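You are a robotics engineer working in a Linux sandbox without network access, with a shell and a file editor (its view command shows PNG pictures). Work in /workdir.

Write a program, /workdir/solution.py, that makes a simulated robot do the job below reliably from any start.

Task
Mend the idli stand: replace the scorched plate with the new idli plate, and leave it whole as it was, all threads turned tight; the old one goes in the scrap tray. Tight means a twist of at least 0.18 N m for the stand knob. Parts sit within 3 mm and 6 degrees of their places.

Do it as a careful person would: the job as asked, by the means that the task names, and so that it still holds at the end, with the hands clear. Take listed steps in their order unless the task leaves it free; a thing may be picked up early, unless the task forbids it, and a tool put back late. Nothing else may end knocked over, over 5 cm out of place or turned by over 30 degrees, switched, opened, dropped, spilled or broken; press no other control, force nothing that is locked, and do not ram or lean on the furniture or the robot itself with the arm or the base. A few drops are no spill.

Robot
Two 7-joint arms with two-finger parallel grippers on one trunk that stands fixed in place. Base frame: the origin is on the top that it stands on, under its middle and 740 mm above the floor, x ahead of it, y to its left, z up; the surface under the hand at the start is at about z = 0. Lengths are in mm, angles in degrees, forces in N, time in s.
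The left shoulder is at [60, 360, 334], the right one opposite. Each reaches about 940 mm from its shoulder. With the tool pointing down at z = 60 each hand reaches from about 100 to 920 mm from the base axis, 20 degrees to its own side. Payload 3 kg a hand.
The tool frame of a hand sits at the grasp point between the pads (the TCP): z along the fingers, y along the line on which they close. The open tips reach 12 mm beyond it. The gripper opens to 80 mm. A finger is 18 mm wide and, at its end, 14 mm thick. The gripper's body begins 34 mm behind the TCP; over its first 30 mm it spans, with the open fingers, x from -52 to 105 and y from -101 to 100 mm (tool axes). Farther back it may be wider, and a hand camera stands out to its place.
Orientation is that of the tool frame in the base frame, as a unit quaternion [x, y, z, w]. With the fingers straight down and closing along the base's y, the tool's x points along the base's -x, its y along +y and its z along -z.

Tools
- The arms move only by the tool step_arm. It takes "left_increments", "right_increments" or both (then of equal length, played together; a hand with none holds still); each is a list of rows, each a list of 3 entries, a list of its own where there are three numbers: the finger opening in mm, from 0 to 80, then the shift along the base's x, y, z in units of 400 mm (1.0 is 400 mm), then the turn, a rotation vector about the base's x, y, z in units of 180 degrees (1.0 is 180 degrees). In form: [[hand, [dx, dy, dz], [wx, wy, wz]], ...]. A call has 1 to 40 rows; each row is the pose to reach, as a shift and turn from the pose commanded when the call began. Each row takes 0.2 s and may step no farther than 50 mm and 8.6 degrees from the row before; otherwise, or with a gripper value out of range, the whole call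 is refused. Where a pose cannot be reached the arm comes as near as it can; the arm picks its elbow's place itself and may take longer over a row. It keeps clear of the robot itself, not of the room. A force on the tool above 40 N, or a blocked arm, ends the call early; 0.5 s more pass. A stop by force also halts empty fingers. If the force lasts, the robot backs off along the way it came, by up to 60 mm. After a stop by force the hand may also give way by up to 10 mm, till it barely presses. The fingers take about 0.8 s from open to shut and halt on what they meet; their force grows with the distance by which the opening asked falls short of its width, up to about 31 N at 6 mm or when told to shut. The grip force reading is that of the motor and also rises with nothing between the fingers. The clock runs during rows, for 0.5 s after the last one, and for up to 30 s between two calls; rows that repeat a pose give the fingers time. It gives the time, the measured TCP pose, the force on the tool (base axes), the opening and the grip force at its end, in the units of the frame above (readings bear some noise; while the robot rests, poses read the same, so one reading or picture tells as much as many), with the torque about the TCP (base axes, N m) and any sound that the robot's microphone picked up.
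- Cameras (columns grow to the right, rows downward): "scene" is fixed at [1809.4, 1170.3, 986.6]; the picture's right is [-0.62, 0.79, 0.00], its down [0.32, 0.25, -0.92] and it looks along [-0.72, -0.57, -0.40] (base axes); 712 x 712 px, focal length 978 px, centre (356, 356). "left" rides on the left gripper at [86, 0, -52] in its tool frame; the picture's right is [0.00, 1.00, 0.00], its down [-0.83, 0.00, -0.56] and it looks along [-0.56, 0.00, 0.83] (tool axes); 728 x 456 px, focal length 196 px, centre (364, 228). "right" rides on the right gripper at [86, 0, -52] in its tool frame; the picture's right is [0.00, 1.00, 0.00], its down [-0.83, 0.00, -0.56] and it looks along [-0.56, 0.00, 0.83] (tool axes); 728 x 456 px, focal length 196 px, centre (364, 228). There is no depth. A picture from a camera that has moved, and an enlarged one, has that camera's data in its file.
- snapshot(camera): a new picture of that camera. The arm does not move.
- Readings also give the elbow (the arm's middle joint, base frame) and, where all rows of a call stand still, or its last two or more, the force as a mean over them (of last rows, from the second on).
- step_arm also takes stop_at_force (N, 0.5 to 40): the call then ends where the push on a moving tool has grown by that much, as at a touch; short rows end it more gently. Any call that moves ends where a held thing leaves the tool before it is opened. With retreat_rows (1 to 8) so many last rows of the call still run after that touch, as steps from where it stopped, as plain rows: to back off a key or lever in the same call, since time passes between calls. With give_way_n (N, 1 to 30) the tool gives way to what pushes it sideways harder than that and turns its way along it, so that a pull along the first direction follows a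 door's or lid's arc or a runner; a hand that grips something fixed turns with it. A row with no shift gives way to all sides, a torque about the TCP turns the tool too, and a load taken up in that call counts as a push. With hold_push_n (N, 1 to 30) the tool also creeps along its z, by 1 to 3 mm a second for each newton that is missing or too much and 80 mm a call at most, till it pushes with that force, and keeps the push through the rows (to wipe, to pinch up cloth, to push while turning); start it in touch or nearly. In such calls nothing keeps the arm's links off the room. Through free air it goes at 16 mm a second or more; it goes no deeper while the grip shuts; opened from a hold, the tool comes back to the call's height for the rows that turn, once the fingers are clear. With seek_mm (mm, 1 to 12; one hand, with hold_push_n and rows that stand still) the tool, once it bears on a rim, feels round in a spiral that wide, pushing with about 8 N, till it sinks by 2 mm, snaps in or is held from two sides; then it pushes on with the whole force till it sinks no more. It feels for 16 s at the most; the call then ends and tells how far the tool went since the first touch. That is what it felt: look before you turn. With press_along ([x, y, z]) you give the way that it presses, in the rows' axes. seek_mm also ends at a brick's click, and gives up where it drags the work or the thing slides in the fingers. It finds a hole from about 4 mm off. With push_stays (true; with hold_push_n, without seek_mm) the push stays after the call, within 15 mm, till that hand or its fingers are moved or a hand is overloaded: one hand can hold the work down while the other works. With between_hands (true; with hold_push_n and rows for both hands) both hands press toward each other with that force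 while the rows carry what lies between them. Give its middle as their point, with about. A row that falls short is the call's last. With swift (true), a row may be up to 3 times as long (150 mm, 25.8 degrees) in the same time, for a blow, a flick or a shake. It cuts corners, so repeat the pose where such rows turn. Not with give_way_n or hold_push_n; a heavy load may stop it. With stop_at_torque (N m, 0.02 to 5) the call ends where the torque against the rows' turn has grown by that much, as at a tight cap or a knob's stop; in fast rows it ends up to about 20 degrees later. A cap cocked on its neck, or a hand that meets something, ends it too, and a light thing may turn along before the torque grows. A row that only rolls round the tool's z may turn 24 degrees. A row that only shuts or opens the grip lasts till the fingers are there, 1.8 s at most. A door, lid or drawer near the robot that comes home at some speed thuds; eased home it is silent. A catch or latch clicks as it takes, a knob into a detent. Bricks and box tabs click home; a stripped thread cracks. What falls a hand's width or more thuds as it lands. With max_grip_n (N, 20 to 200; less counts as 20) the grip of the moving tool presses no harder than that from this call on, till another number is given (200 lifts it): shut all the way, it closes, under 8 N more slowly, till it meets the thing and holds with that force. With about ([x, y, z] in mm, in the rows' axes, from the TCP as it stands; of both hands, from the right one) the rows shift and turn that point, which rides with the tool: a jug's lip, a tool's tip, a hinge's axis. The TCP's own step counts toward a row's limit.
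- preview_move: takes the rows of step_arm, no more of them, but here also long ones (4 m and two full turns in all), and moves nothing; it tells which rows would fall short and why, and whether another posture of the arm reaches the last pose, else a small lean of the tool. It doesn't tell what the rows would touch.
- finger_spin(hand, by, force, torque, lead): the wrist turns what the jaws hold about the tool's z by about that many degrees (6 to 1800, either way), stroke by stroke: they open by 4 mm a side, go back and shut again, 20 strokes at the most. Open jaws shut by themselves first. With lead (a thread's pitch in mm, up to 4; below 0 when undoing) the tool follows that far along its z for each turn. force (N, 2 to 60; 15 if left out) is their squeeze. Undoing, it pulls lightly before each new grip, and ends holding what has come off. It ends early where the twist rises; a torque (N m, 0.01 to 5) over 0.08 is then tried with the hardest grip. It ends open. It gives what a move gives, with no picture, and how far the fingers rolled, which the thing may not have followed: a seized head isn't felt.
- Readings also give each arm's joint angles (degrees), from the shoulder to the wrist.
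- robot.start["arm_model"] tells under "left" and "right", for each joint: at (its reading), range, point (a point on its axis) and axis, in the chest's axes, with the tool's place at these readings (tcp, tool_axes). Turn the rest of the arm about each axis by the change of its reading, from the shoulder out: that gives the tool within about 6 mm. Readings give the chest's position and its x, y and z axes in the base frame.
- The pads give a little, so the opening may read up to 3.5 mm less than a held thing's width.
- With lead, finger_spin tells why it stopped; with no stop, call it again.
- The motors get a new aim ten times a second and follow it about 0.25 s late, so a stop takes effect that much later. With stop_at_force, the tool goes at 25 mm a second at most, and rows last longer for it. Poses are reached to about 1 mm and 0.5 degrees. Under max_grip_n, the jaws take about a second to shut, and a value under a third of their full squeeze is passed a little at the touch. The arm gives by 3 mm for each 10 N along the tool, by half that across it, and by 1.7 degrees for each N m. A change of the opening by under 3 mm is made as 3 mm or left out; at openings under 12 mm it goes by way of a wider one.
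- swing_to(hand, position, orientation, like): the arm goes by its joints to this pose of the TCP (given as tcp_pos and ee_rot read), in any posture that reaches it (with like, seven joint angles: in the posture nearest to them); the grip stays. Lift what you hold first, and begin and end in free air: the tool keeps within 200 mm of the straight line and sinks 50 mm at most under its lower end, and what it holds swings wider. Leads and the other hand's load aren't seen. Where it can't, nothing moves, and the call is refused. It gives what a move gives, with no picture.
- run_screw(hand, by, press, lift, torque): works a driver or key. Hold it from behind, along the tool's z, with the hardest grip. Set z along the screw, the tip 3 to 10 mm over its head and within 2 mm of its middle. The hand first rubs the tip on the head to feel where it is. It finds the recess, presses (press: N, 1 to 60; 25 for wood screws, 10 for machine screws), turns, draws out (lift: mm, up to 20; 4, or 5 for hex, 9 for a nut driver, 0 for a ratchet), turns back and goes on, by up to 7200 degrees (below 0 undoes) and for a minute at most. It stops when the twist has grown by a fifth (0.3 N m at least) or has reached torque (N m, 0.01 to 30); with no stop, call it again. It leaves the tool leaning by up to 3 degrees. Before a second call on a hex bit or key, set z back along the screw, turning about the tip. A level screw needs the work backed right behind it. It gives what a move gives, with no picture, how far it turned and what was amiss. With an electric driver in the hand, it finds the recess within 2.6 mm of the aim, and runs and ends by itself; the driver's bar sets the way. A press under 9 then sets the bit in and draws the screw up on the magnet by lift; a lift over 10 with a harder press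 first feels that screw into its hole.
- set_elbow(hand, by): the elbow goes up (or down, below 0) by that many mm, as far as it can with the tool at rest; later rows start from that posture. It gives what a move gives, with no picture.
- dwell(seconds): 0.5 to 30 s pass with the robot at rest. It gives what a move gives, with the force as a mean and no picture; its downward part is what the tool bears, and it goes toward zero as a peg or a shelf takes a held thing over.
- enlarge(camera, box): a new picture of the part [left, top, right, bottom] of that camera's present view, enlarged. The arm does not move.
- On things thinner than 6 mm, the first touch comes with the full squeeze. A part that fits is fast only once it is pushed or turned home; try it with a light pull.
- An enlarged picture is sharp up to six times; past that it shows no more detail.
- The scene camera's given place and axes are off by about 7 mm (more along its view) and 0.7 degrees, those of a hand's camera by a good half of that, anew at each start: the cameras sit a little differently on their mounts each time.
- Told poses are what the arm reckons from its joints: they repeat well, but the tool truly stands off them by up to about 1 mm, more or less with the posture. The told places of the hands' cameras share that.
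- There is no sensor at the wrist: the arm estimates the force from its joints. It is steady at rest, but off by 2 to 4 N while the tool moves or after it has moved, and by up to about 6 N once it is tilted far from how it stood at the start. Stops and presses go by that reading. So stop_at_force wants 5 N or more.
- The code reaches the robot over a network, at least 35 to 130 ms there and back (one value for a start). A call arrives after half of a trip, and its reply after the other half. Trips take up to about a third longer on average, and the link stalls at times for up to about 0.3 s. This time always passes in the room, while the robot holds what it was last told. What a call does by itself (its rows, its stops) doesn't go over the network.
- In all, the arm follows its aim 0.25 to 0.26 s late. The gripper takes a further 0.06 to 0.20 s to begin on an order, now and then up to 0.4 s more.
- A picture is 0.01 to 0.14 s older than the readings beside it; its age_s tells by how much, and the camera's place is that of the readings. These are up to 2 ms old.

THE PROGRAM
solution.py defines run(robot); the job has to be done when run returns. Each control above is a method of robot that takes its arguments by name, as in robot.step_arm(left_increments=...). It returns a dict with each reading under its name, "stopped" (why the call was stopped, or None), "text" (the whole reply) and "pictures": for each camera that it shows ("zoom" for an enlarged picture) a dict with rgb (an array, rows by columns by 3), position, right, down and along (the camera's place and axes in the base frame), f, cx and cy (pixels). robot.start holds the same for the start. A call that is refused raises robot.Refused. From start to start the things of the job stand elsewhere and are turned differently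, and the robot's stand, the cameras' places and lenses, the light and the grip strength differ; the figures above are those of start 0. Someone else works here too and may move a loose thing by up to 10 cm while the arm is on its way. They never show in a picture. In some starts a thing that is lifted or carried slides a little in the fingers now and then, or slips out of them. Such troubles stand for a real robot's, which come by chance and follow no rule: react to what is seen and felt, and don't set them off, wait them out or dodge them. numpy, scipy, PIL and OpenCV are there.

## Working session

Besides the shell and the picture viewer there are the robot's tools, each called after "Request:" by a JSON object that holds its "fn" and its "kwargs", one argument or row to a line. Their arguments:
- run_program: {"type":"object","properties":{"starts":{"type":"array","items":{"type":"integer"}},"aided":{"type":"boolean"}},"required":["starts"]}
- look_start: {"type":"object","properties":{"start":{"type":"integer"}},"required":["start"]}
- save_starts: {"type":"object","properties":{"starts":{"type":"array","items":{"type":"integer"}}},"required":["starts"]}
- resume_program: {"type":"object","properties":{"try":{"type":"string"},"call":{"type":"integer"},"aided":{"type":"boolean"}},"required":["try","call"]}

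Start 0 reads:
time_s: 0.0
left_tcp_pos: [614.9, 26.9, 296.9]
left_ee_rot: [0.0, 1.0, 0.0, 0.0]
left_wrist_force: [0.2, 0.3, 0.0]
left_moment: [-0.03, 0.02, 0.0]
left_gripper_width: 80.0
left_gripper_force: 0.1
left_joint angles: [26.5, 18.9, 5.1, 98.4, -1.9, 62.7, 32.1]
left_elbow: [218.1, 273.0, 606.1]
right_tcp_pos: [369.8, -387.1, 283.5]
right_ee_rot: [-0.001, 1.0, -0.001, -0.001]
right_wrist_force: [0.0, 0.0, 0.0]
right_moment: [-0.01, -0.02, 0.01]
right_gripper_width: 80.0
right_gripper_force: 0.1
right_joint angles: [-6.9, -41.1, 2.0, 163.4, 1.5, 57.7, -6.3]
right_elbow: [-84.2, -340.1, 626.0]
chest position: [0.1, 0.1, 333.9]
chest axes: [[1.0, 0.0, 0.0], [0.0, 1.0, 0.0], [0.0, 0.0, 1.0]]
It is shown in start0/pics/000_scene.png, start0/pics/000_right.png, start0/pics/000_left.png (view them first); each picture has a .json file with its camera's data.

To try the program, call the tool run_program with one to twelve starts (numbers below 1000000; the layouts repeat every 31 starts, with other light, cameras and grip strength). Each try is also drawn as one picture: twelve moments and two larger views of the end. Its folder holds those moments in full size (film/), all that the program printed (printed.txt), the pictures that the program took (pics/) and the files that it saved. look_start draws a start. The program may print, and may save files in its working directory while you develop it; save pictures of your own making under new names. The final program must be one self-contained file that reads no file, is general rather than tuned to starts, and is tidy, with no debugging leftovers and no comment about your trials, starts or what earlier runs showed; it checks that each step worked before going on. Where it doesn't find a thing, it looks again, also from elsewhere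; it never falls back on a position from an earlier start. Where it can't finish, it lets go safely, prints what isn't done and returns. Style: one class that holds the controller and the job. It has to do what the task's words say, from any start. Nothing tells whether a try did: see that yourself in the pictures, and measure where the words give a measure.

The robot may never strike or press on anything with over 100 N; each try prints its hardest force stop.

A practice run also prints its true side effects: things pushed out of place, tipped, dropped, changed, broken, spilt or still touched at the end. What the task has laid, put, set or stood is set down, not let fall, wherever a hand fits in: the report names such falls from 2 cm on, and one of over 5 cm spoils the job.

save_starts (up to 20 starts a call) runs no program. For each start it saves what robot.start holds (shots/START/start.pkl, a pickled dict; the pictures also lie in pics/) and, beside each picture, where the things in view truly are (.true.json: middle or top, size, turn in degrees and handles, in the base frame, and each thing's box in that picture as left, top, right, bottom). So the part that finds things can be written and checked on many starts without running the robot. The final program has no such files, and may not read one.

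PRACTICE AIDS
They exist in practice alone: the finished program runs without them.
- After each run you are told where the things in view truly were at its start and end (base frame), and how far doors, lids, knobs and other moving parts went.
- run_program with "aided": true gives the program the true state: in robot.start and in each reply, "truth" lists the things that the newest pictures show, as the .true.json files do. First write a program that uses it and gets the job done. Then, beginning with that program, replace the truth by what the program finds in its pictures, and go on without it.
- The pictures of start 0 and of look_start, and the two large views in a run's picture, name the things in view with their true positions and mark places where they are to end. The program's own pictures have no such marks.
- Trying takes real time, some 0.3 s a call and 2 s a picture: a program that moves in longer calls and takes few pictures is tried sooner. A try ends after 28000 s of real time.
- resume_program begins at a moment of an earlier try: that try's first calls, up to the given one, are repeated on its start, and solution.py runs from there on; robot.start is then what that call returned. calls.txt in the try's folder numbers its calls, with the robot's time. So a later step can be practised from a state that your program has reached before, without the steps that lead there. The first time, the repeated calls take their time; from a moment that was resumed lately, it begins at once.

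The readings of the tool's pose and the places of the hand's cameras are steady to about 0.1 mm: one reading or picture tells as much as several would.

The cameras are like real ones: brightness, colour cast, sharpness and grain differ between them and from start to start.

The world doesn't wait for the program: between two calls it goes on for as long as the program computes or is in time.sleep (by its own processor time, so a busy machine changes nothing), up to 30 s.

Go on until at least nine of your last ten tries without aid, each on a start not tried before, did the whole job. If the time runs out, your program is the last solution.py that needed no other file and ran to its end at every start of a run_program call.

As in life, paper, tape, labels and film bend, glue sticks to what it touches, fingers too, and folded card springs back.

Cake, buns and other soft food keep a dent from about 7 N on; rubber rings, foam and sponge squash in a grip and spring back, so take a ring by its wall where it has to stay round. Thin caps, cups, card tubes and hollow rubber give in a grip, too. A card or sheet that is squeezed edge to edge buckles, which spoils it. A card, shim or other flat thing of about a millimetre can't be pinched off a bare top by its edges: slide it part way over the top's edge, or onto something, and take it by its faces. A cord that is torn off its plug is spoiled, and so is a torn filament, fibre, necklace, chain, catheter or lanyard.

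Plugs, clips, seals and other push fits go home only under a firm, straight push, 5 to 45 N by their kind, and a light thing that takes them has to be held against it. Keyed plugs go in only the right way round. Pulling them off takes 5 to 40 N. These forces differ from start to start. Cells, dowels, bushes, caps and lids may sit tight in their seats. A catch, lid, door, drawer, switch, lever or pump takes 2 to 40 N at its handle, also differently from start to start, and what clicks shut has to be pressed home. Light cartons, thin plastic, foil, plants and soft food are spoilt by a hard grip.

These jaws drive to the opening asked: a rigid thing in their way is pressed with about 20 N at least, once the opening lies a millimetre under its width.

```bash
cd /workdir; ls -laR . | head -50; cat start0/pics/*.json; nproc; free -g; python3 -V; python3 -c "import cv2, scipy, numpy; print(cv2.__version__, scipy.__version__, numpy.__version__)"
```

```text
.:
total 16
drwxr-xr-x  4 agent agent 4096 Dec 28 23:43 .
drwxr-xr-x 22 root  root  4096 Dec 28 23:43 ..
drwxr-xr-x  2 agent agent 4096 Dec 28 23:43 pics
drwxr-xr-x  3 agent agent 4096 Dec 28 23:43 start0

./pics:
total 8
drwxr-xr-x 2 agent agent 4096 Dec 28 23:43 .
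drwxr-xr-x 4 agent agent 4096 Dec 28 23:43 ..

./start0:
total 12
drwxr-xr-x 3 agent agent 4096 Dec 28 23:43 .
drwxr-xr-x 4 agent agent 4096 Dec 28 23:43 ..
drwxr-xr-x 2 agent agent 4096 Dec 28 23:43 pics

./start0/pics:
total 1676
drwxr-xr-x 2 agent agent   4096 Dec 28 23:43 .
drwxr-xr-x 3 agent agent   4096 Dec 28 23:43 ..
-rw-r--r-- 1 agent agent    192 Jan  1  1970 000_left.json
-rw-r--r-- 1 agent agent 488049 Jan  1  1970 000_left.png
-rw-r--r-- 1 agent agent    193 Jan  1  1970 000_right.json
-rw-r--r-- 1 agent agent 476902 Jan  1  1970 000_right.png
-rw-r--r-- 1 agent agent    196 Jan  1  1970 000_scene.json
-rw-r--r-- 1 agent agent 723720 Jan  1  1970 000_scene.png
{"position": [528.7, 26.5, 349.0], "right": [-0.0018, 1.0, -0.0005], "down": [0.8275, 0.0019, 0.5614], "along": [0.5614, 0.0006, -0.8275], "f": 195.7, "cx": 364.0, "cy": 228.0, "age_s": 0.024}{"position": [283.6, -387.4, 335.0], "right": [-0.004, 1.0, -0.0016], "down": [0.8282, 0.0043, 0.5605], "along": [0.5605, 0.0009, -0.8282], "f": 195.7, "cx": 364.0, "cy": 228.0, "age_s": 0.045}{"position": [1809.4, 1170.3, 986.6], "right": [-0.6192, 0.7852, 0.0], "down": [0.3168, 0.2498, -0.915], "along": [-0.7185, -0.5666, -0.4034], "f": 978.1, "cx": 356.0, "cy": 356.0, "age_s": 0.079}2
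               total        used        free      shared  buff/cache   available
Mem:               3           0           3           0           0           3
Swap:              0           0           0
Python 3.13.15
4.12.0 1.16.1 2.3.5
```

View /workdir/start0/pics/000_scene.png

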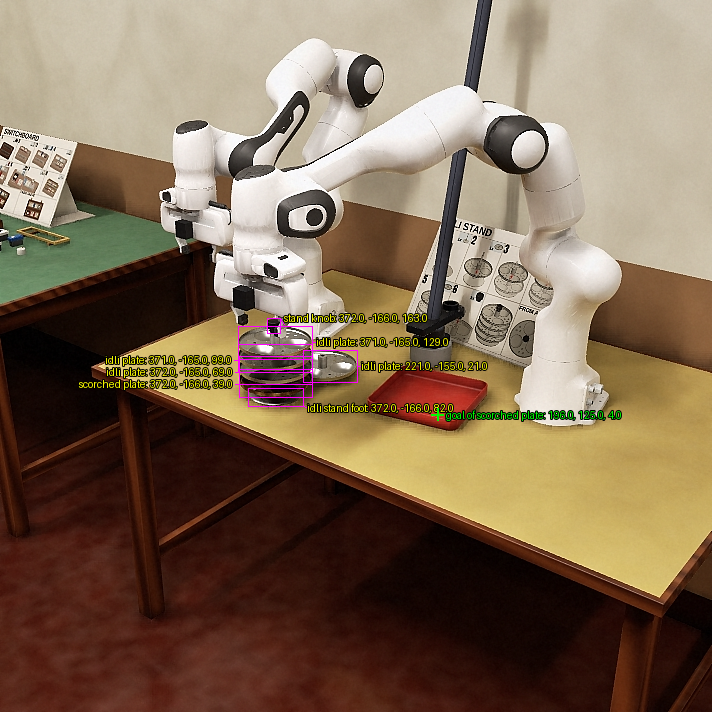

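View /workdir/start0/pics/000_left.png

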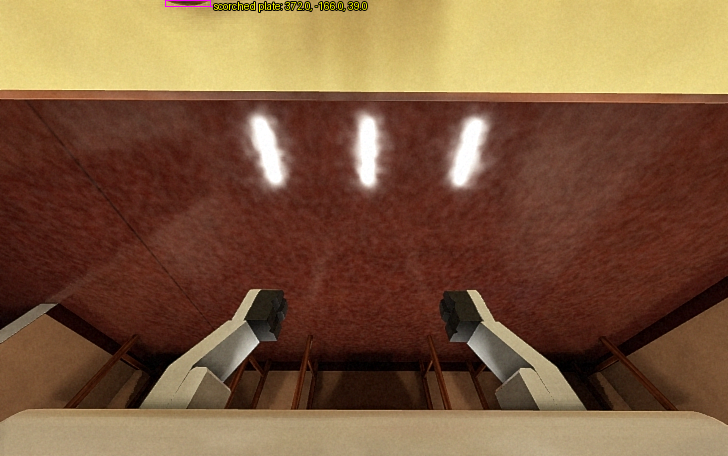

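View /workdir/start0/pics/000_right.png

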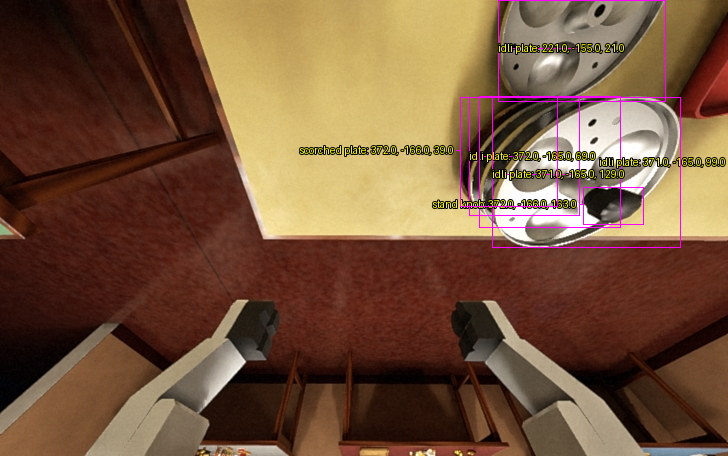

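Request:
{"fn": "save_starts", "kwargs": {
  "starts": [0,1,2,3,4,5,6,7,8,9,10,11,12,13,14,15,16,17,18,19]
}}

```text
shots/0: start.pkl, pics/000_scene.true.json, pics/000_right.true.json, pics/000_left.true.json
shots/1: start.pkl, pics/000_scene.true.json, pics/000_right.true.json, pics/000_left.true.json
shots/2: start.pkl, pics/000_scene.true.json, pics/000_right.true.json, pics/000_left.true.json
shots/3: start.pkl, pics/000_scene.true.json, pics/000_right.true.json, pics/000_left.true.json
shots/4: start.pkl, pics/000_scene.true.json, pics/000_right.true.json, pics/000_left.true.json
shots/5: start.pkl, pics/000_scene.true.json, pics/000_right.true.json, pics/000_left.true.json
shots/6: start.pkl, pics/000_scene.true.json, pics/000_right.true.json, pics/000_left.true.json
shots/7: start.pkl, pics/000_scene.true.json, pics/000_right.true.json, pics/000_left.true.json
shots/8: start.pkl, pics/000_scene.true.json, pics/000_right.true.json, pics/000_left.true.json
shots/9: start.pkl, pics/000_scene.true.json, pics/000_right.true.json, pics/000_left.true.json
shots/10: start.pkl, pics/000_scene.true.json, pics/000_right.true.json, pics/000_left.true.json
shots/11: start.pkl, pics/000_scene.true.json, pics/000_right.true.json, pics/000_left.true.json
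shots/12: start.pkl, pics/000_scene.true.json, pics/000_right.true.json, pics/000_left.true.json
shots/13: start.pkl, pics/000_scene.true.json, pics/000_right.true.json, pics/000_left.true.json
shots/14: start.pkl, pics/000_scene.true.json, pics/000_right.true.json, pics/000_left.true.json
shots/15: start.pkl, pics/000_scene.true.json, pics/000_right.true.json, pics/000_left.true.json
shots/16: start.pkl, pics/000_scene.true.json, pics/000_right.true.json, pics/000_left.true.json
shots/17: start.pkl, pics/000_scene.true.json, pics/000_right.true.json, pics/000_left.true.json
shots/18: start.pkl, pics/000_scene.true.json, pics/000_right.true.json, pics/000_left.true.json
shots/19: start.pkl, pics/000_scene.true.json, pics/000_right.true.json, pics/000_left.true.json
```

Request:
{"fn": "look_start", "kwargs": {
  "start": 1
}}

```text
time_s: 0.0
left_tcp_pos: [421.7, 523.1, 373.1]
left_ee_rot: [-0.001, 1.0, -0.001, 0.0]
left_wrist_force: [0.0, 0.0, 0.2]
left_moment: [0.0, 0.0, 0.0]
left_gripper_width: 79.9
left_gripper_force: 0.1
left_joint angles: [-27.0, -28.3, 2.4, 140.9, 1.3, 67.5, -25.3]
left_elbow: [-7.0, 322.2, 651.0]
right_tcp_pos: [568.0, 1.1, 373.8]
right_ee_rot: [0.0, 1.0, 0.0, 0.0]
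right_wrist_force: [-0.1, 0.1, -0.1]
right_moment: [-0.01, -0.01, 0.01]
right_gripper_width: 79.9
right_gripper_force: 0.0
right_joint angles: [31.3, 11.8, 4.5, 97.1, -1.0, 71.2, 36.0]
right_elbow: [180.0, -279.0, 627.2]
chest position: [0.0, -0.1, 333.9]
chest axes: [[1.0, 0.0, 0.0], [0.0, 1.0, 0.0], [0.0, 0.0, 1.0]]
pictures: runs/002_start1/pics/000_scene.png, runs/002_start1/pics/000_right.png, runs/002_start1/pics/000_left.png
```

Request:
{"fn": "save_starts", "kwargs": {
  "starts": [20,21,22,23,24,25,26,27,28,29,30]
}}

```text
shots/20: start.pkl, pics/000_scene.true.json, pics/000_right.true.json, pics/000_left.true.json
shots/21: start.pkl, pics/000_scene.true.json, pics/000_right.true.json, pics/000_left.true.json
shots/22: start.pkl, pics/000_scene.true.json, pics/000_right.true.json, pics/000_left.true.json
shots/23: start.pkl, pics/000_scene.true.json, pics/000_right.true.json, pics/000_left.true.json
shots/24: start.pkl, pics/000_scene.true.json, pics/000_right.true.json, pics/000_left.true.json
shots/25: start.pkl, pics/000_scene.true.json, pics/000_right.true.json, pics/000_left.true.json
shots/26: start.pkl, pics/000_scene.true.json, pics/000_right.true.json, pics/000_left.true.json
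shots/27: start.pkl, pics/000_scene.true.json, pics/000_right.true.json, pics/000_left.true.json
shots/28: start.pkl, pics/000_scene.true.json, pics/000_right.true.json, pics/000_left.true.json
shots/29: start.pkl, pics/000_scene.true.json, pics/000_right.true.json, pics/000_left.true.json
shots/30: start.pkl, pics/000_scene.true.json, pics/000_right.true.json, pics/000_left.true.json
```

```bash
cd /workdir; ls shots/0/pics; cat shots/0/pics/000_scene.true.json; echo; python3 -c "
import pickle
d=pickle.load(open('shots/0/start.pkl','rb'))
for k,v in d.items():
    if k=='pictures':
        for c,p in v.items(): print(c,{a:(b if a!='rgb' else b.shape) for a,b in p.items()})
    else: print(k,repr(v))
"
```

```text
000_left.json
000_left.png
000_left.true.json
000_right.json
000_right.png
000_right.true.json
000_scene.json
000_scene.png
000_scene.true.json
{"time_s": 0.0, "things": [{"name": "idli stand foot", "centre": [372.0, -166.0, 82.0], "size": [122.0, 122.0, 164.0], "yaw": 34.0, "tilt": 0, "foot_top_z": [0.0, 164.0], "box": [248, 388, 303, 406]}, {"name": "idli plate", "centre": [221.0, -155.0, 21.0], "size": [157.0, 157.0, 42.0], "yaw": 91.0, "tilt": 0, "foot_top_z": [0.0, 42.0], "handles": [[221.0, -155.0, 32.0]], "box": [303, 350, 357, 382]}, {"name": "idli plate", "centre": [372.0, -165.0, 69.0], "size": [157.0, 157.0, 42.0], "yaw": 94.0, "tilt": 0, "foot_top_z": [48.0, 90.0], "handles": [[372.0, -165.0, 80.0]], "box": [239, 356, 312, 384]}, {"name": "idli plate", "centre": [371.0, -165.0, 99.0], "size": [157.0, 157.0, 42.0], "yaw": 34.0, "tilt": 0, "foot_top_z": [78.0, 120.0], "handles": [[371.0, -165.0, 110.0]], "box": [238, 344, 312, 372]}, {"name": "idli plate", "centre": [371.0, -165.0, 129.0], "size": [157.0, 157.0, 42.0], "yaw": 94.0, "tilt": 0, "foot_top_z":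 [108.0, 150.0], "handles": [[371.0, -165.0, 140.0]], "box": [238, 326, 312, 359]}, {"name": "stand knob", "centre": [372.0, -166.0, 163.0], "size": [30.0, 29.0, 26.0], "yaw": 34.0, "tilt": 0, "foot_top_z": [150.0, 176.0], "box": [267, 318, 280, 333]}, {"name": "scorched plate", "centre": [372.0, -166.0, 39.0], "size": [157.0, 157.0, 42.0], "yaw": 34.0, "tilt": 0, "foot_top_z": [18.0, 60.0], "handles": [[372.0, -166.0, 50.0]], "box": [239, 369, 312, 397]}, {"name": "scrap", "top": [196.0, 125.0, 4.0], "size": [204.0, 204.0], "yaw": 11.0}]}
stopped None
text 'time_s: 0.0\nleft_tcp_pos: [614.9, 26.9, 296.9]\nleft_ee_rot: [0.0, 1.0, 0.0, 0.0]\nleft_wrist_force: [0.2, 0.3, 0.0]\nleft_moment: [-0.03, 0.02, 0.0]\nleft_gripper_width: 80.0\nleft_gripper_force: 0.1\nleft_joint angles: [26.5, 18.9, 5.1, 98.4, -1.9, 62.7, 32.1]\nleft_elbow: [218.1, 273.0, 606.1]\nright_tcp_pos: [369.8, -387.1, 283.5]\nright_ee_rot: [-0.001, 1.0, -0.001, -0.001]\nright_wrist_force: [0.0, 0.0, 0.0]\nright_moment: [-0.01, -0.02, 0.01]\nright_gripper_width: 80.0\nright_gripper_force: 0.1\nright_joint angles: [-6.9, -41.1, 2.0, 163.4, 1.5, 57.7, -6.3]\nright_elbow: [-84.2, -340.1, 626.0]\nchest position: [0.1, 0.1, 333.9]\nchest axes: [[1.0, 0.0, 0.0], [0.0, 1.0, 0.0], [0.0, 0.0, 1.0]]'
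time_s 0.0
left_tcp_pos [614.9, 26.9, 296.9]
left_ee_rot [0.0, 1.0, 0.0, 0.0]
left_wrist_force [0.2, 0.3, 0.0]
left_moment [-0.03, 0.02, 0.0]
left_gripper_width 80.0
left_gripper_force 0.1
left_joint angles [26.5, 18.9, 5.1, 98.4, -1.9, 62.7, 32.1]
left_elbow [218.1, 273.0, 606.1]
right_tcp_pos [369.8, -387.1, 283.5]
right_ee_rot [-0.001, 1.0, -0.001, -0.001]
right_wrist_force [0.0, 0.0, 0.0]
right_moment [-0.01, -0.02, 0.01]
right_gripper_width 80.0
right_gripper_force 0.1
right_joint angles [-6.9, -41.1, 2.0, 163.4, 1.5, 57.7, -6.3]
right_elbow [-84.2, -340.1, 626.0]
chest position [0.1, 0.1, 333.9]
chest axes [[1.0, 0.0, 0.0], [0.0, 1.0, 0.0], [0.0, 0.0, 1.0]]
scene {'position': array([1809.4, 1170.3,  986.6]), 'right': array([-0.6192,  0.7852,  0.    ]), 'down': array([ 0.3168,  0.2498, -0.915 ]), 'along': array([-0.7185, -0.5666, -0.4034]), 'f': 978.1, 'cx': 356.0, 'cy': 356.0, 'age_s': 0.079, 'rgb': (712, 712, 3)}
right {'position': array([ 283.6, -387.4,  335. ]), 'right': array([-0.004 ,  1.    , -0.0016]), 'down': array([0.8282, 0.0043, 0.5605]), 'along': array([ 0.5605,  0.0009, -0.8282]), 'f': 195.7, 'cx': 364.0, 'cy': 228.0, 'age_s': 0.045, 'rgb': (456, 728, 3)}
left {'position': array([528.7,  26.5, 349. ]), 'right': array([-1.8e-03,  1.0e+00, -5.0e-04]), 'down': array([0.8275, 0.0019, 0.5614]), 'along': array([ 5.614e-01,  6.000e-04, -8.275e-01]), 'f': 195.7, 'cx': 364.0, 'cy': 228.0, 'age_s': 0.024, 'rgb': (456, 728, 3)}
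arm_model {'left': {'at': [26.45, 18.91, 5.11, 98.41, -1.85, 62.74, 32.11], 'range': [[-164.0, 164.0], [-99.0, 99.0], [-164.0, 164.0], [6.0, 174.0], [-164.0, 164.0], [-33.0, 179.0], [-209.0, 119.0]], 'point': [[60.0, 360.0, 0.0], [60.0, 360.0, 0.0], [151.7, 314.4, 299.0], [218.0, 273.2, 272.3], [540.5, 73.7, 169.9], [540.5, 73.7, 169.9], [615.0, 26.9, 62.9]], 'axis': [[0.0, 0.0, -1.0], [0.4454, 0.8953, 0.0], [-0.2902, 0.1444, -0.946], [0.5192, 0.8542, -0.0289], [-0.7528, 0.473, 0.4577], [0.532, 0.8467, -0.0001], [-0.0002, 0.0002, 1.0]], 'slides': [False, False, False, False, False, False, False], 'tcp': [615.0, 26.8, -37.1], 'tool_axes': [[-1.0, 0.0006, -0.0002], [0.0006, 1.0, -0.0002], [0.0002, -0.0002, -1.0]]}, 'right': {'at': [-6.94, -41.08, 2.03, 163.43, 1.49, 57.69, -6.3], 'range': [[-164.0, 164.0], [-99.0, 99.0], [-164.0, 164.0], [6.0, 174.0], [-164.0, 164.0], [-33.0, 179.0], [-209.0, 119.0]], 'point': [[60.0, -360.0, 0.0], [60.0, -360.0, 0.0], [-146.1, -334.9, 238.2], [-84.1, -339.5, 292.4], [282.5, -377.4, 156.5], [282.5, -377.4, 156.5], [369.9, -387.0, 49.5]], 'axis': [[0.0, 0.0, 1.0], [0.1208, 0.9927, 0.0], [-0.6523, 0.0794, 0.7538], [0.0942, 0.9953, -0.0233], [0.8396, -0.092, -0.5353], [0.1081, 0.9941, -0.0013], [-0.001, -0.0012, -1.0]], 'slides': [False, False, False, False, False, False, False], 'tcp': [369.8, -387.1, -50.5], 'tool_axes': [[-1.0, -0.0016, 0.001], [-0.0016, 1.0, -0.0012], [-0.001, -0.0012, -1.0]]}}
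```

View /workdir/runs/002_start1/pics/000_scene.png

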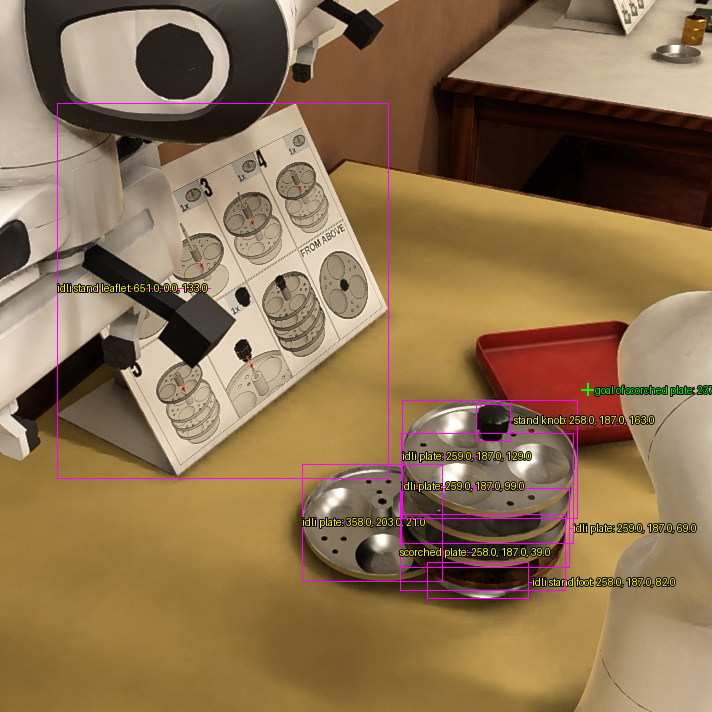

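```bash
cd /workdir; cat > tab.py <<'E'
import pickle,json,numpy as np
from PIL import Image
for s in range(31):
    d=pickle.load(open(f'shots/{s}/start.pkl','rb'))
    th={}
    L=[]
    for c in ['scene','left','right']:
        for t in json.load(open(f'shots/{s}/pics/000_{c}.true.json'))['things']:
            k=(t['name'],tuple(t.get('centre',t.get('top'))))
            th[k]=t
    p=d['pictures']['scene']
    print('==',s,'cam',p['position'],p['f'],p['rgb'].shape,'L',d['left_tcp_pos'],'R',d['right_tcp_pos'],d['pictures']['left']['f'],d['pictures']['left']['rgb'].shape, d['chest position'], d['arm_model']['left']['point'][0])
    for k,t in sorted(th.items(),key=lambda a:(a[0][1][2])):
        print('    ',k,t['size'],t['yaw'])
E
python3 tab.py > tab.txt; head -120 tab.txt
python3 -c "
from PIL import Image
for g in range(4):
    M=Image.new('RGB',(1800,1800))
    for i in range(9):
        s=g*9+i
        if s>30: break
        M.paste(Image.open(f'shots/{s}/pics/000_scene.png').resize((600,600)),(i%3*600,i//3*600))
    M.save(f'pics/m{g}.png')
"
```

```text
== 0 cam [1809.4 1170.3  986.6] 978.1 (712, 712, 3) L [614.9, 26.9, 296.9] R [369.8, -387.1, 283.5] 195.7 (456, 728, 3) [0.1, 0.1, 333.9] [60.0, 360.0, 0.0]
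     ('scrap', (196.0, 125.0, 4.0)) [204.0, 204.0] 11.0
     ('idli plate', (221.0, -155.0, 21.0)) [157.0, 157.0, 42.0] 91.0
     ('scorched plate', (372.0, -166.0, 39.0)) [157.0, 157.0, 42.0] 34.0
     ('idli plate', (372.0, -165.0, 69.0)) [157.0, 157.0, 42.0] 94.0
     ('idli stand foot', (372.0, -166.0, 82.0)) [122.0, 122.0, 164.0] 34.0
     ('idli plate', (371.0, -165.0, 99.0)) [157.0, 157.0, 42.0] 34.0
     ('idli plate', (371.0, -165.0, 129.0)) [157.0, 157.0, 42.0] 94.0
     ('stand knob', (372.0, -166.0, 163.0)) [30.0, 29.0, 26.0] 34.0
== 1 cam [ 80.9 870.1 712.5] 978.1 (712, 712, 3) L [421.7, 523.1, 373.1] R [568.0, 1.1, 373.8] 195.7 (456, 728, 3) [0.0, -0.1, 333.9] [60.0, 360.0, 0.0]
     ('scrap', (237.0, -123.0, 4.0)) [204.0, 204.0] -54.0
     ('idli plate', (358.0, 203.0, 21.0)) [157.0, 157.0, 42.0] -153.0
     ('scorched plate', (258.0, 187.0, 39.0)) [157.0, 157.0, 42.0] -127.0
     ('idli plate', (259.0, 187.0, 69.0)) [157.0, 157.0, 42.0] -75.0
     ('idli stand foot', (258.0, 187.0, 82.0)) [122.0, 122.0, 164.0] -145.0
     ('idli plate', (259.0, 187.0, 99.0)) [157.0, 157.0, 42.0] -134.0
     ('idli plate', (259.0, 187.0, 129.0)) [157.0, 157.0, 42.0] -73.0
     ('idli stand leaflet', (651.0, 0.0, 133.0)) [420.0, 193.0, 265.0] -99.0
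     ('stand knob', (258.0, 187.0, 163.0)) [30.0, 29.0, 26.0] -125.0
== 2 cam [697.4 786.  802.6] 925.0 (712, 712, 3) L [529.3, -68.5, 301.1] R [378.5, -466.8, 390.9] 195.7 (456, 728, 3) [-0.1, -0.3, 334.0] [60.0, 360.0, 0.0]
     ('scrap', (188.0, 70.0, 4.0)) [204.0, 204.0] 88.0
     ('idli plate', (260.0, -318.0, 24.0)) [157.0, 157.0, 42.0] 115.0
     ('scorched plate', (321.0, -223.0, 39.0)) [157.0, 157.0, 42.0] 69.0
     ('idli plate', (321.0, -223.0, 69.0)) [157.0, 157.0, 42.0] 130.0
     ('idli stand foot', (322.0, -223.0, 82.0)) [122.0, 122.0, 164.0] 70.0
     ('idli plate', (322.0, -223.0, 99.0)) [157.0, 157.0, 42.0] 70.0
     ('idli plate', (322.0, -222.0, 129.0)) [157.0, 157.0, 42.0] 130.0
     ('stand knob', (322.0, -223.0, 163.0)) [30.0, 29.0, 26.0] 70.0
== 3 cam [ 90.8 976.8 346.5] 978.1 (712, 712, 3) L [356.7, 491.7, 338.9] R [552.9, 88.4, 332.9] 195.7 (456, 728, 3) [-0.1, -0.1, 334.1] [60.0, 360.0, 0.0]
     ('scrap', (270.0, -13.0, 4.0)) [204.0, 204.0] -89.0
     ('scrap tray', (270.0, -13.0, 14.0)) [210.0, 210.0, 28.0] -89.0
     ('idli plate', (245.0, 368.0, 21.0)) [157.0, 157.0, 42.0] -78.0
     ('scorched plate', (369.0, 232.0, 39.0)) [157.0, 157.0, 42.0] -36.0
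     ('idli plate', (369.0, 232.0, 69.0)) [157.0, 157.0, 42.0] 24.0
     ('idli stand foot', (369.0, 232.0, 82.0)) [122.0, 122.0, 164.0] -36.0
     ('idli plate', (368.0, 232.0, 99.0)) [157.0, 157.0, 42.0] -36.0
     ('idli plate', (369.0, 232.0, 129.0)) [157.0, 157.0, 42.0] 24.0
     ('idli stand leaflet', (660.0, 242.0, 133.0)) [420.0, 193.0, 265.0] -85.0
     ('stand knob', (369.0, 232.0, 163.0)) [30.0, 29.0, 26.0] -36.0
== 4 cam [-18.1 226.6 877.6] 634.6 (712, 712, 3) L [542.7, -99.5, 306.4] R [431.8, -504.0, 307.9] 195.7 (456, 728, 3) [-0.0, -0.0, 334.0] [60.0, 360.0, 0.0]
     ('scrap', (311.0, -436.0, 4.0)) [204.0, 204.0] -119.0
     ('scrap tray', (311.0, -436.0, 14.0)) [210.0, 210.0, 28.0] -119.0
     ('idli plate', (252.0, -2.0, 21.0)) [157.0, 157.0, 42.0] -107.0
     ('scorched plate', (132.0, -186.0, 39.0)) [157.0, 157.0, 42.0] -95.0
     ('idli plate', (132.0, -186.0, 69.0)) [157.0, 157.0, 42.0] -36.0
     ('idli plate', (132.0, -185.0, 99.0)) [157.0, 157.0, 42.0] -95.0
     ('idli plate', (133.0, -186.0, 129.0)) [157.0, 157.0, 42.0] -35.0
     ('idli stand leaflet', (648.0, -247.0, 133.0)) [420.0, 193.0, 265.0] -83.0
     ('stand knob', (132.0, -186.0, 163.0)) [30.0, 29.0, 26.0] -95.0
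== 5 cam [-153.3 1557.5  746.9] 978.1 (712, 712, 3) L [477.9, 452.3, 350.1] R [591.4, -59.4, 315.1] 195.7 (456, 728, 3) [-0.1, 0.0, 333.9] [60.0, 360.0, 0.0]
     ('scrap tray', (273.0, -131.0, 14.0)) [210.0, 210.0, 28.0] -82.0
     ('idli plate', (337.0, 285.0, 21.0)) [157.0, 157.0, 42.0] -91.0
     ('scorched plate', (236.0, 135.0, 39.0)) [157.0, 157.0, 42.0] -109.0
     ('idli plate', (237.0, 135.0, 69.0)) [157.0, 157.0, 42.0] -49.0
     ('idli stand foot', (236.0, 135.0, 82.0)) [122.0, 122.0, 164.0] -109.0
     ('idli plate', (237.0, 135.0, 99.0)) [157.0, 157.0, 42.0] -109.0
     ('idli plate', (237.0, 135.0, 129.0)) [157.0, 157.0, 42.0] -49.0
     ('idli stand leaflet', (649.0, 159.0, 133.0)) [420.0, 193.0, 265.0] -97.0
     ('stand knob', (236.0, 135.0, 163.0)) [30.0, 29.0, 26.0] -109.0
== 6 cam [ 152.3 -664.4  525.8] 840.3 (712, 712, 3) L [430.3, 515.9, 360.8] R [570.7, 43.1, 339.0] 195.7 (456, 728, 3) [-0.1, -0.1, 334.0] [60.0, 360.0, 0.0]
     ('scrap', (288.0, -79.0, 4.0)) [204.0, 204.0] -101.0
     ('idli plate', (265.0, 414.0, 21.0)) [157.0, 157.0, 42.0] -88.0
     ('scorched plate', (157.0, 178.0, 39.0)) [157.0, 157.0, 42.0] -132.0
     ('idli plate', (157.0, 178.0, 69.0)) [157.0, 157.0, 42.0] -72.0
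     ('idli stand foot', (157.0, 178.0, 82.0)) [122.0, 122.0, 164.0] -132.0
     ('idli plate', (157.0, 178.0, 99.0)) [157.0, 157.0, 42.0] -131.0
     ('idli plate', (157.0, 178.0, 129.0)) [157.0, 157.0, 42.0] -71.0
     ('idli stand leaflet', (605.0, 23.0, 133.0)) [420.0, 193.0, 265.0] -80.0
     ('stand knob', (157.0, 178.0, 163.0)) [30.0, 29.0, 26.0] -132.0
== 7 cam [ 205.8 -781.   477.4] 978.1 (712, 712, 3) L [518.5, 353.3, 319.5] R [485.0, -16.1, 366.0] 195.7 (456, 728, 3) [-0.0, 0.0, 334.0] [60.0, 360.0, 0.0]
     ('scrap', (242.0, -149.0, 4.0)) [204.0, 204.0] -100.0
     ('idli plate', (257.0, 241.0, 23.0)) [157.0, 157.0, 42.0] -68.0
     ('scorched plate', (215.0, 120.0, 39.0)) [157.0, 157.0, 42.0] -113.0
     ('idli plate', (215.0, 120.0, 69.0)) [157.0, 157.0, 42.0] -52.0
     ('idli stand foot', (214.0, 120.0, 82.0)) [122.0, 122.0, 164.0] -112.0
     ('idli plate', (215.0, 120.0, 99.0)) [157.0, 157.0, 42.0] -112.0
     ('idli plate', (215.0, 120.0, 129.0)) [157.0, 157.0, 42.0] -52.0
     ('idli stand leaflet', (619.0, -65.0, 133.0)) [420.0, 193.0, 265.0] -85.0
     ('stand knob', (214.0, 120.0, 163.0)) [30.0, 29.0, 26.0] -112.0
== 8 cam [135.2 817.7 619.5] 841.1 (712, 712, 3) L [523.8, 420.9, 295.0] R [483.5, -41.8, 373.7] 195.7 (456, 728, 3) [0.0, 0.0, 334.0] [60.0, 360.0, 0.0]
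     ('scrap', (298.0, -146.0, 4.0)) [204.0, 204.0] -106.0
     ('scrap tray', (298.0, -146.0, 14.0)) [210.0, 210.0, 28.0] -106.0
     ('idli plate', (242.0, 323.0, 21.0)) [157.0, 157.0, 42.0] -115.0
     ('scorched plate', (359.0, 177.0, 39.0)) [157.0, 157.0, 42.0] 33.0
     ('idli plate', (360.0, 177.0, 69.0)) [157.0, 157.0, 42.0] 86.0
     ('idli stand foot', (359.0, 176.0, 82.0)) [122.0, 122.0, 164.0] 21.0
     ('idli plate', (360.0, 177.0, 99.0)) [157.0, 157.0, 42.0] 27.0
     ('idli plate', (359.0, 177.0, 129.0)) [157.0, 157.0, 42.0] 87.0
     ('idli stand leaflet', (653.0, 180.0, 133.0)) [420.0, 193.0, 265.0] -87.0
     ('stand knob', (359.0, 176.0, 163.0)) [30.0, 29.0, 26.0] 14.0
== 9 cam [144.3 971.9 332.3] 978.1 (712, 712, 3) L [449.5, 422.7, 363.4] R [530.2, 37.6, 299.4] 195.7 (456, 728, 3) [0.2, 0.2, 334.0] [60.0, 360.0, 0.0]
     ('scrap tray', (260.0, -141.0, 14.0)) [210.0, 210.0, 28.0] -69.0
     ('idli plate', (358.0, 357.0, 21.0)) [157.0, 157.0, 42.0] -100.0
     ('scorched plate', (163.0, 147.0, 39.0)) [157.0, 157.0, 42.0] -131.0
     ('idli plate', (163.0, 146.0, 69.0)) [157.0, 157.0, 42.0] -71.0
     ('idli stand foot', (163.0, 147.0, 82.0)) [122.0, 122.0, 164.0] -131.0
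     ('idli plate', (164.0, 147.0, 99.0)) [157.0, 157.0, 42.0] -131.0
     ('idli plate', (164.0, 146.0, 129.0)) [157.0, 157.0, 42.0] -71.0
     ('idli stand leaflet', (603.0, 44.0, 133.0)) [420.0, 193.0, 265.0] -93.0
     ('stand knob', (163.0, 147.0, 163.0)) [30.0, 29.0, 26.0] -131.0
== 10 cam [  96.2 -889.1  386.3] 702.8 (712, 712, 3) L [603.9, 146.4, 283.0] R [694.3, -360.0, 282.8] 195.7 (456, 728, 3) [-0.0, -0.0, 334.0] [60.0, 360.0, 0.0]
     ('scrap', (259.0, -218.0, 4.0)) [204.0, 204.0] -103.0
     ('idli plate', (414.0, 283.0, 21.0)) [157.0, 157.0, 42.0] -101.0
     ('scorched plate', (270.0, 24.0, 39.0)) [157.0, 157.0, 42.0] -108.0
     ('idli plate', (270.0, 24.0, 69.0)) [157.0, 157.0, 42.0] -48.0
     ('idli stand foot', (270.0, 24.0, 82.0)) [122.0, 122.0, 164.0] -108.0
     ('idli plate', (271.0, 25.0, 99.0)) [157.0, 157.0, 42.0] -108.0
     ('idli plate', (271.0, 24.0, 129.0)) [157.0, 157.0, 42.0] -48.0
     ('idli stand leaflet', (655.0, -40.0, 133.0)) [420.0, 193.0, 265.0] -84.0
     ('stand knob', (270.0, 24.0, 163.0)) [30.0, 29.0, 26.0] -108.0
== 11 cam [208.7 959.1 513.7] 879.1 (712, 712, 3) L [433.0, 392.7, 331.5] R [556.5, -20.4, 380.5] 195.7 (456, 728, 3) [-0.1, -0.1, 334.0] [60.0, 360.0, 0.0]
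     ('scrap', (187.0, -61.0, 4.0)) [204.0, 204.0] -93.0
     ('idli plate', (389.0, 333.0, 21.0)) [157.0, 157.0, 42.0] -79.0
     ('scorched plate', (323.0, 164.0, 39.0)) [157.0, 157.0, 42.0] -91.0
     ('idli plate', (323.0, 164.0, 69.0)) [157.0, 157.0, 42.0] -31.0
     ('idli stand foot', (323.0, 164.0, 82.0)) [122.0, 122.0, 164.0] -91.0
     ('idli plate', (324.0, 164.0, 99.0)) [157.0, 157.0, 42.0] -91.0
     ('idli plate', (324.0, 164.0, 129.0)) [157.0, 157.0, 42.0] -31.0
     ('idli stand leaflet', (636.0, 253.0, 133.0)) [420.0, 193.0, 265.0] -96.0
     ('stand knob', (323.0, 164.0, 163.0)) [30.0, 29.0, 26.0] -91.0
```

```bash
cd /workdir; tail -n +121 tab.txt | sed 's/\[157.0, 157.0, 42.0\]//; s/(712, 712, 3)//; s/195.7 (456.*//' | grep -v "knob\|foot"
```

```text
== 12 cam [-67.8 955.6 862.1] 978.1  L [458.1, 300.9, 381.0] R [660.0, -204.1, 325.3] 
     ('scrap', (386.0, -179.0, 4.0)) [204.0, 204.0] -88.0
     ('scrap tray', (386.0, -179.0, 14.0)) [210.0, 210.0, 28.0] -88.0
     ('idli plate', (359.0, 315.0, 21.0))  -98.0
     ('scorched plate', (394.0, 87.0, 39.0))  -44.0
     ('idli plate', (394.0, 87.0, 69.0))  16.0
     ('idli plate', (394.0, 87.0, 99.0))  -44.0
     ('idli plate', (395.0, 88.0, 129.0))  16.0
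     ('idli stand leaflet', (648.0, 62.0, 133.0)) [420.0, 193.0, 265.0] -98.0
== 13 cam [133.6 775.3 625.7] 808.8  L [598.1, 346.2, 321.2] R [529.7, -123.0, 292.8] 
     ('scrap', (301.0, -154.0, 4.0)) [204.0, 204.0] -102.0
     ('scrap tray', (301.0, -154.0, 14.0)) [210.0, 210.0, 28.0] -102.0
     ('idli plate', (345.0, 268.0, 21.0))  29.0
     ('scorched plate', (322.0, 103.0, 39.0))  -32.0
     ('idli plate', (321.0, 103.0, 69.0))  18.0
     ('idli plate', (322.0, 104.0, 99.0))  -31.0
     ('idli plate', (321.0, 103.0, 129.0))  29.0
     ('idli stand leaflet', (659.0, 3.0, 133.0)) [420.0, 193.0, 265.0] -98.0
== 14 cam [ 135.8 -645.   539.8] 753.2  L [448.4, 500.1, 356.2] R [556.4, -50.4, 329.4] 
     ('scrap', (330.0, -95.0, 4.0)) [204.0, 204.0] -95.0
     ('scrap tray', (330.0, -95.0, 14.0)) [210.0, 210.0, 28.0] -95.0
     ('idli plate', (243.0, 323.0, 21.0))  -89.0
     ('scorched plate', (327.0, 170.0, 39.0))  -68.0
     ('idli plate', (327.0, 170.0, 69.0))  -8.0
     ('idli plate', (327.0, 170.0, 99.0))  -68.0
     ('idli plate', (327.0, 170.0, 129.0))  -8.0
     ('idli stand leaflet', (608.0, -22.0, 133.0)) [420.0, 193.0, 265.0] -75.0
== 15 cam [ 259.9 1232.8  494.1] 978.1  L [468.1, 351.8, 289.2] R [649.1, 1.0, 322.4] 
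     ('scrap', (186.0, -125.0, 4.0)) [204.0, 204.0] 85.0
     ('idli plate', (412.0, 223.0, 27.0))  -88.0
     ('scorched plate', (333.0, 161.0, 39.0))  -133.0
     ('idli plate', (333.0, 159.0, 69.0))  -69.0
     ('idli plate', (333.0, 159.0, 99.0))  -129.0
     ('idli plate', (333.0, 160.0, 129.0))  -69.0
     ('idli stand leaflet', (628.0, -108.0, 133.0)) [420.0, 193.0, 265.0] -106.0
== 16 cam [ 148.9 1025.   816. ] 978.1  L [482.6, 284.3, 286.9] R [562.0, -198.9, 368.6] 
     ('scrap', (353.0, -223.0, 4.0)) [204.0, 204.0] -56.0
     ('scrap tray', (353.0, -223.0, 14.0)) [210.0, 210.0, 28.0] -56.0
     ('idli plate', (230.0, 220.0, 21.0))  -83.0
     ('scorched plate', (329.0, 85.0, 39.0))  -77.0
     ('idli plate', (329.0, 85.0, 69.0))  -17.0
     ('idli plate', (329.0, 86.0, 99.0))  -77.0
     ('idli plate', (329.0, 86.0, 129.0))  -17.0
     ('idli stand leaflet', (575.0, 177.0, 133.0)) [420.0, 193.0, 265.0] -99.0
== 17 cam [  6.  919.3 461.6] 935.0  L [359.3, 414.0, 288.3] R [542.1, 102.3, 291.8] 
     ('scrap', (319.0, -102.0, 4.0)) [204.0, 204.0] -67.0
     ('scrap tray', (319.0, -102.0, 14.0)) [210.0, 210.0, 28.0] -67.0
     ('idli plate', (382.0, 403.0, 24.0))  -110.0
     ('scorched plate', (387.0, 275.0, 40.0))  -87.0
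     ('idli plate', (387.0, 275.0, 70.0))  -48.0
     ('idli plate', (387.0, 274.0, 100.0))  -93.0
     ('idli plate', (387.0, 273.0, 130.0))  -33.0
     ('idli stand leaflet', (641.0, 249.0, 133.0)) [420.0, 193.0, 265.0] -91.0
== 18 cam [527.9 585.1 690.4] 705.4  L [552.0, -89.8, 299.0] R [368.7, -560.9, 286.9] 
     ('scrap', (299.0, 118.0, 4.0)) [204.0, 204.0] 71.0
     ('scrap tray', (299.0, 118.0, 14.0)) [210.0, 210.0, 28.0] 71.0
     ('idli plate', (272.0, -361.0, 21.0))  71.0
     ('scorched plate', (226.0, -209.0, 39.0))  76.0
     ('idli plate', (226.0, -209.0, 69.0))  136.0
     ('idli plate', (226.0, -209.0, 99.0))  76.0
     ('idli plate', (225.0, -209.0, 129.0))  136.0
== 19 cam [  82.2 1268.4  663.4] 978.1  L [311.2, 430.0, 342.4] R [523.4, 65.6, 328.2] 
     ('scrap', (217.0, -109.0, 4.0)) [204.0, 204.0] -59.0
     ('idli plate', (256.0, 401.0, 21.0))  -107.0
     ('scorched plate', (177.0, 146.0, 39.0))  -82.0
     ('idli plate', (177.0, 146.0, 69.0))  -22.0
     ('idli plate', (178.0, 146.0, 99.0))  -82.0
     ('idli plate', (178.0, 146.0, 129.0))  -22.0
     ('idli stand leaflet', (593.0, 264.0, 133.0)) [420.0, 193.0, 265.0] -94.0
== 20 cam [ 140.4 -671.1  548.9] 741.6  L [480.3, 470.2, 316.6] R [662.2, -16.5, 305.8] 
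     ('scrap', (299.0, -125.0, 4.0)) [204.0, 204.0] -81.0
     ('idli plate', (226.0, 248.0, 21.0))  -75.0
     ('scorched plate', (320.0, 144.0, 39.0))  -52.0
     ('idli plate', (321.0, 144.0, 69.0))  8.0
     ('idli plate', (320.0, 145.0, 99.0))  -52.0
     ('idli plate', (321.0, 145.0, 129.0))  8.0
     ('idli stand leaflet', (629.0, 197.0, 133.0)) [420.0, 193.0, 265.0] -86.0
== 21 cam [-326.8 -476.8  964. ] 978.1  L [431.7, 504.8, 392.6] R [552.5, 53.9, 317.9] 
     ('scrap', (304.0, 5.0, 4.0)) [204.0, 204.0] -68.0
     ('scrap tray', (304.0, 5.0, 14.0)) [210.0, 210.0, 28.0] -68.0
     ('idli plate', (294.0, 444.0, 21.0))  -85.0
     ('scorched plate', (359.0, 294.0, 39.0))  -126.0
     ('idli plate', (359.0, 295.0, 69.0))  -58.0
     ('idli plate', (359.0, 295.0, 99.0))  -118.0
     ('idli plate', (359.0, 295.0, 129.0))  -58.0
     ('idli stand leaflet', (622.0, 175.0, 133.0)) [420.0, 193.0, 265.0] -100.0
== 22 cam [ 281.1 -590.5  401.1] 766.1  L [420.9, 540.5, 362.7] R [581.3, 113.2, 298.0] 
     ('scrap', (344.0, -3.0, 4.0)) [204.0, 204.0] -93.0
     ('scrap tray', (344.0, -3.0, 14.0)) [210.0, 210.0, 28.0] -93.0
     ('idli plate', (260.0, 457.0, 21.0))  -78.0
     ('scorched plate', (391.0, 388.0, 39.0))  -61.0
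     ('idli plate', (391.0, 388.0, 69.0))  -1.0
     ('idli plate', (391.0, 389.0, 99.0))  -61.0
     ('idli plate', (391.0, 389.0, 129.0))  -1.0
     ('idli stand leaflet', (656.0, 236.0, 133.0)) [420.0, 193.0, 265.0] -82.0
== 23 cam [ 71.9 878.6 383.3] 880.1  L [464.9, 383.5, 376.4] R [613.6, 12.3, 292.5] 
     ('scrap', (377.0, -65.0, 4.0)) [204.0, 204.0] -107.0
     ('scrap tray', (377.0, -65.0, 14.0)) [210.0, 210.0, 28.0] -107.0
     ('idli plate', (292.0, 335.0, 21.0))  -70.0
     ('scorched plate', (363.0, 197.0, 39.0))  -41.0
     ('idli plate', (363.0, 197.0, 69.0))  19.0
     ('idli plate', (363.0, 197.0, 99.0))  -41.0
     ('idli plate', (363.0, 197.0, 129.0))  19.0
     ('idli stand leaflet', (666.0, 215.0, 133.0)) [420.0, 193.0, 265.0] -95.0
== 24 cam [-60.8 798.6 691.5] 975.6  L [362.6, 477.5, 304.1] R [485.3, 7.1, 323.7] 
     ('scrap tray', (208.0, -83.0, 14.0)) [210.0, 210.0, 28.0] -69.0
     ('idli plate', (301.0, 394.0, 21.0))  -80.0
     ('scorched plate', (361.0, 207.0, 39.0))  -49.0
     ('idli plate', (361.0, 207.0, 69.0))  11.0
     ('idli plate', (361.0, 208.0, 99.0))  -49.0
     ('idli plate', (361.0, 208.0, 129.0))  11.0
     ('idli stand leaflet', (617.0, 180.0, 133.0)) [420.0, 193.0, 265.0] -81.0
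== 25 cam [ 302.3 -954.4  793.4] 978.1  L [488.0, 389.6, 350.3] R [620.4, 11.1, 336.2] 
     ('scrap', (228.0, -99.0, 4.0)) [204.0, 204.0] -93.0
     ('idli plate', (262.0, 356.0, 21.0))  -85.0
     ('scorched plate', (337.0, 159.0, 39.0))  -70.0
     ('idli plate', (337.0, 159.0, 69.0))  -10.0
     ('idli plate', (337.0, 160.0, 99.0))  -70.0
     ('idli plate', (337.0, 160.0, 129.0))  -10.0
     ('idli stand leaflet', (632.0, 76.0, 133.0)) [420.0, 193.0, 265.0] -74.0
== 26 cam [ 169.2 1227.3  548.2] 975.9  L [365.7, 428.5, 307.4] R [549.6, 106.0, 326.8] 
     ('scrap', (295.0, -114.0, 4.0)) [204.0, 204.0] -75.0
     ('idli plate', (337.0, 288.0, 21.0))  -107.0
     ('scorched plate', (158.0, 164.0, 39.0))  -143.0
     ('idli plate', (158.0, 164.0, 69.0))  -83.0
     ('idli plate', (158.0, 164.0, 99.0))  -143.0
     ('idli plate', (158.0, 163.0, 129.0))  -83.0
     ('idli stand leaflet', (591.0, 86.0, 133.0)) [420.0, 193.0, 265.0] -99.0
== 27 cam [-239.7 -139.1  875.3] 723.0  L [405.7, 567.0, 392.5] R [565.5, 14.7, 311.1] 
     ('scrap', (268.0, -116.0, 4.0)) [204.0, 204.0] -95.0
     ('scrap tray', (268.0, -116.0, 14.0)) [210.0, 210.0, 28.0] -95.0
     ('idli plate', (315.0, 406.0, 21.0))  -75.0
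     ('scorched plate', (225.0, 187.0, 39.0))  -98.0
     ('idli plate', (225.0, 187.0, 69.0))  -38.0
     ('idli plate', (225.0, 187.0, 99.0))  -98.0
     ('idli plate', (226.0, 187.0, 129.0))  -38.0
     ('idli stand leaflet', (632.0, 131.0, 133.0)) [420.0, 193.0, 265.0] -103.0
== 28 cam [117.8 887.9 334.9] 978.1  L [399.1, 372.0, 368.5] R [669.7, -30.0, 299.1] 
     ('scrap', (311.0, -195.0, 4.0)) [204.0, 204.0] -79.0
     ('idli plate', (268.0, 308.0, 28.0))  -106.0
     ('scorched plate', (311.0, 192.0, 39.0))  -65.0
     ('idli plate', (311.0, 192.0, 69.0))  -5.0
     ('idli plate', (311.0, 192.0, 99.0))  -65.0
     ('idli plate', (311.0, 192.0, 129.0))  -5.0
     ('idli stand leaflet', (540.0, 167.0, 133.0)) [420.0, 193.0, 265.0] -94.0
== 29 cam [-326.9 1622.3  562.3] 978.1  L [465.2, 484.2, 324.0] R [484.2, 29.4, 351.6] 
     ('scrap tray', (255.0, -83.0, 14.0)) [210.0, 210.0, 28.0] -62.0
     ('idli plate', (226.0, 408.0, 21.0))  -71.0
     ('scorched plate', (249.0, 240.0, 39.0))  -38.0
     ('idli plate', (250.0, 240.0, 69.0))  22.0
     ('idli plate', (249.0, 240.0, 99.0))  -38.0
     ('idli plate', (250.0, 240.0, 129.0))  22.0
     ('idli stand leaflet', (607.0, 179.0, 133.0)) [420.0, 193.0, 265.0] -86.0
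== 30 cam [ -453.9 -1437.8   603.1] 978.1  L [381.3, 559.2, 348.5] R [553.2, 87.0, 356.8] 
     ('scrap', (259.0, -240.0, 4.0)) [204.0, 204.0] -80.0
     ('idli plate', (220.0, 276.0, 21.0))  -87.0
     ('scorched plate', (64.0, 171.0, 39.0))  -139.0
     ('idli plate', (64.0, 170.0, 69.0))  -79.0
     ('idli plate', (64.0, 170.0, 99.0))  -139.0
     ('idli plate', (64.0, 170.0, 129.0))  -79.0
     ('idli stand leaflet', (599.0, 10.0, 133.0)) [420.0, 193.0, 265.0] -96.0
```

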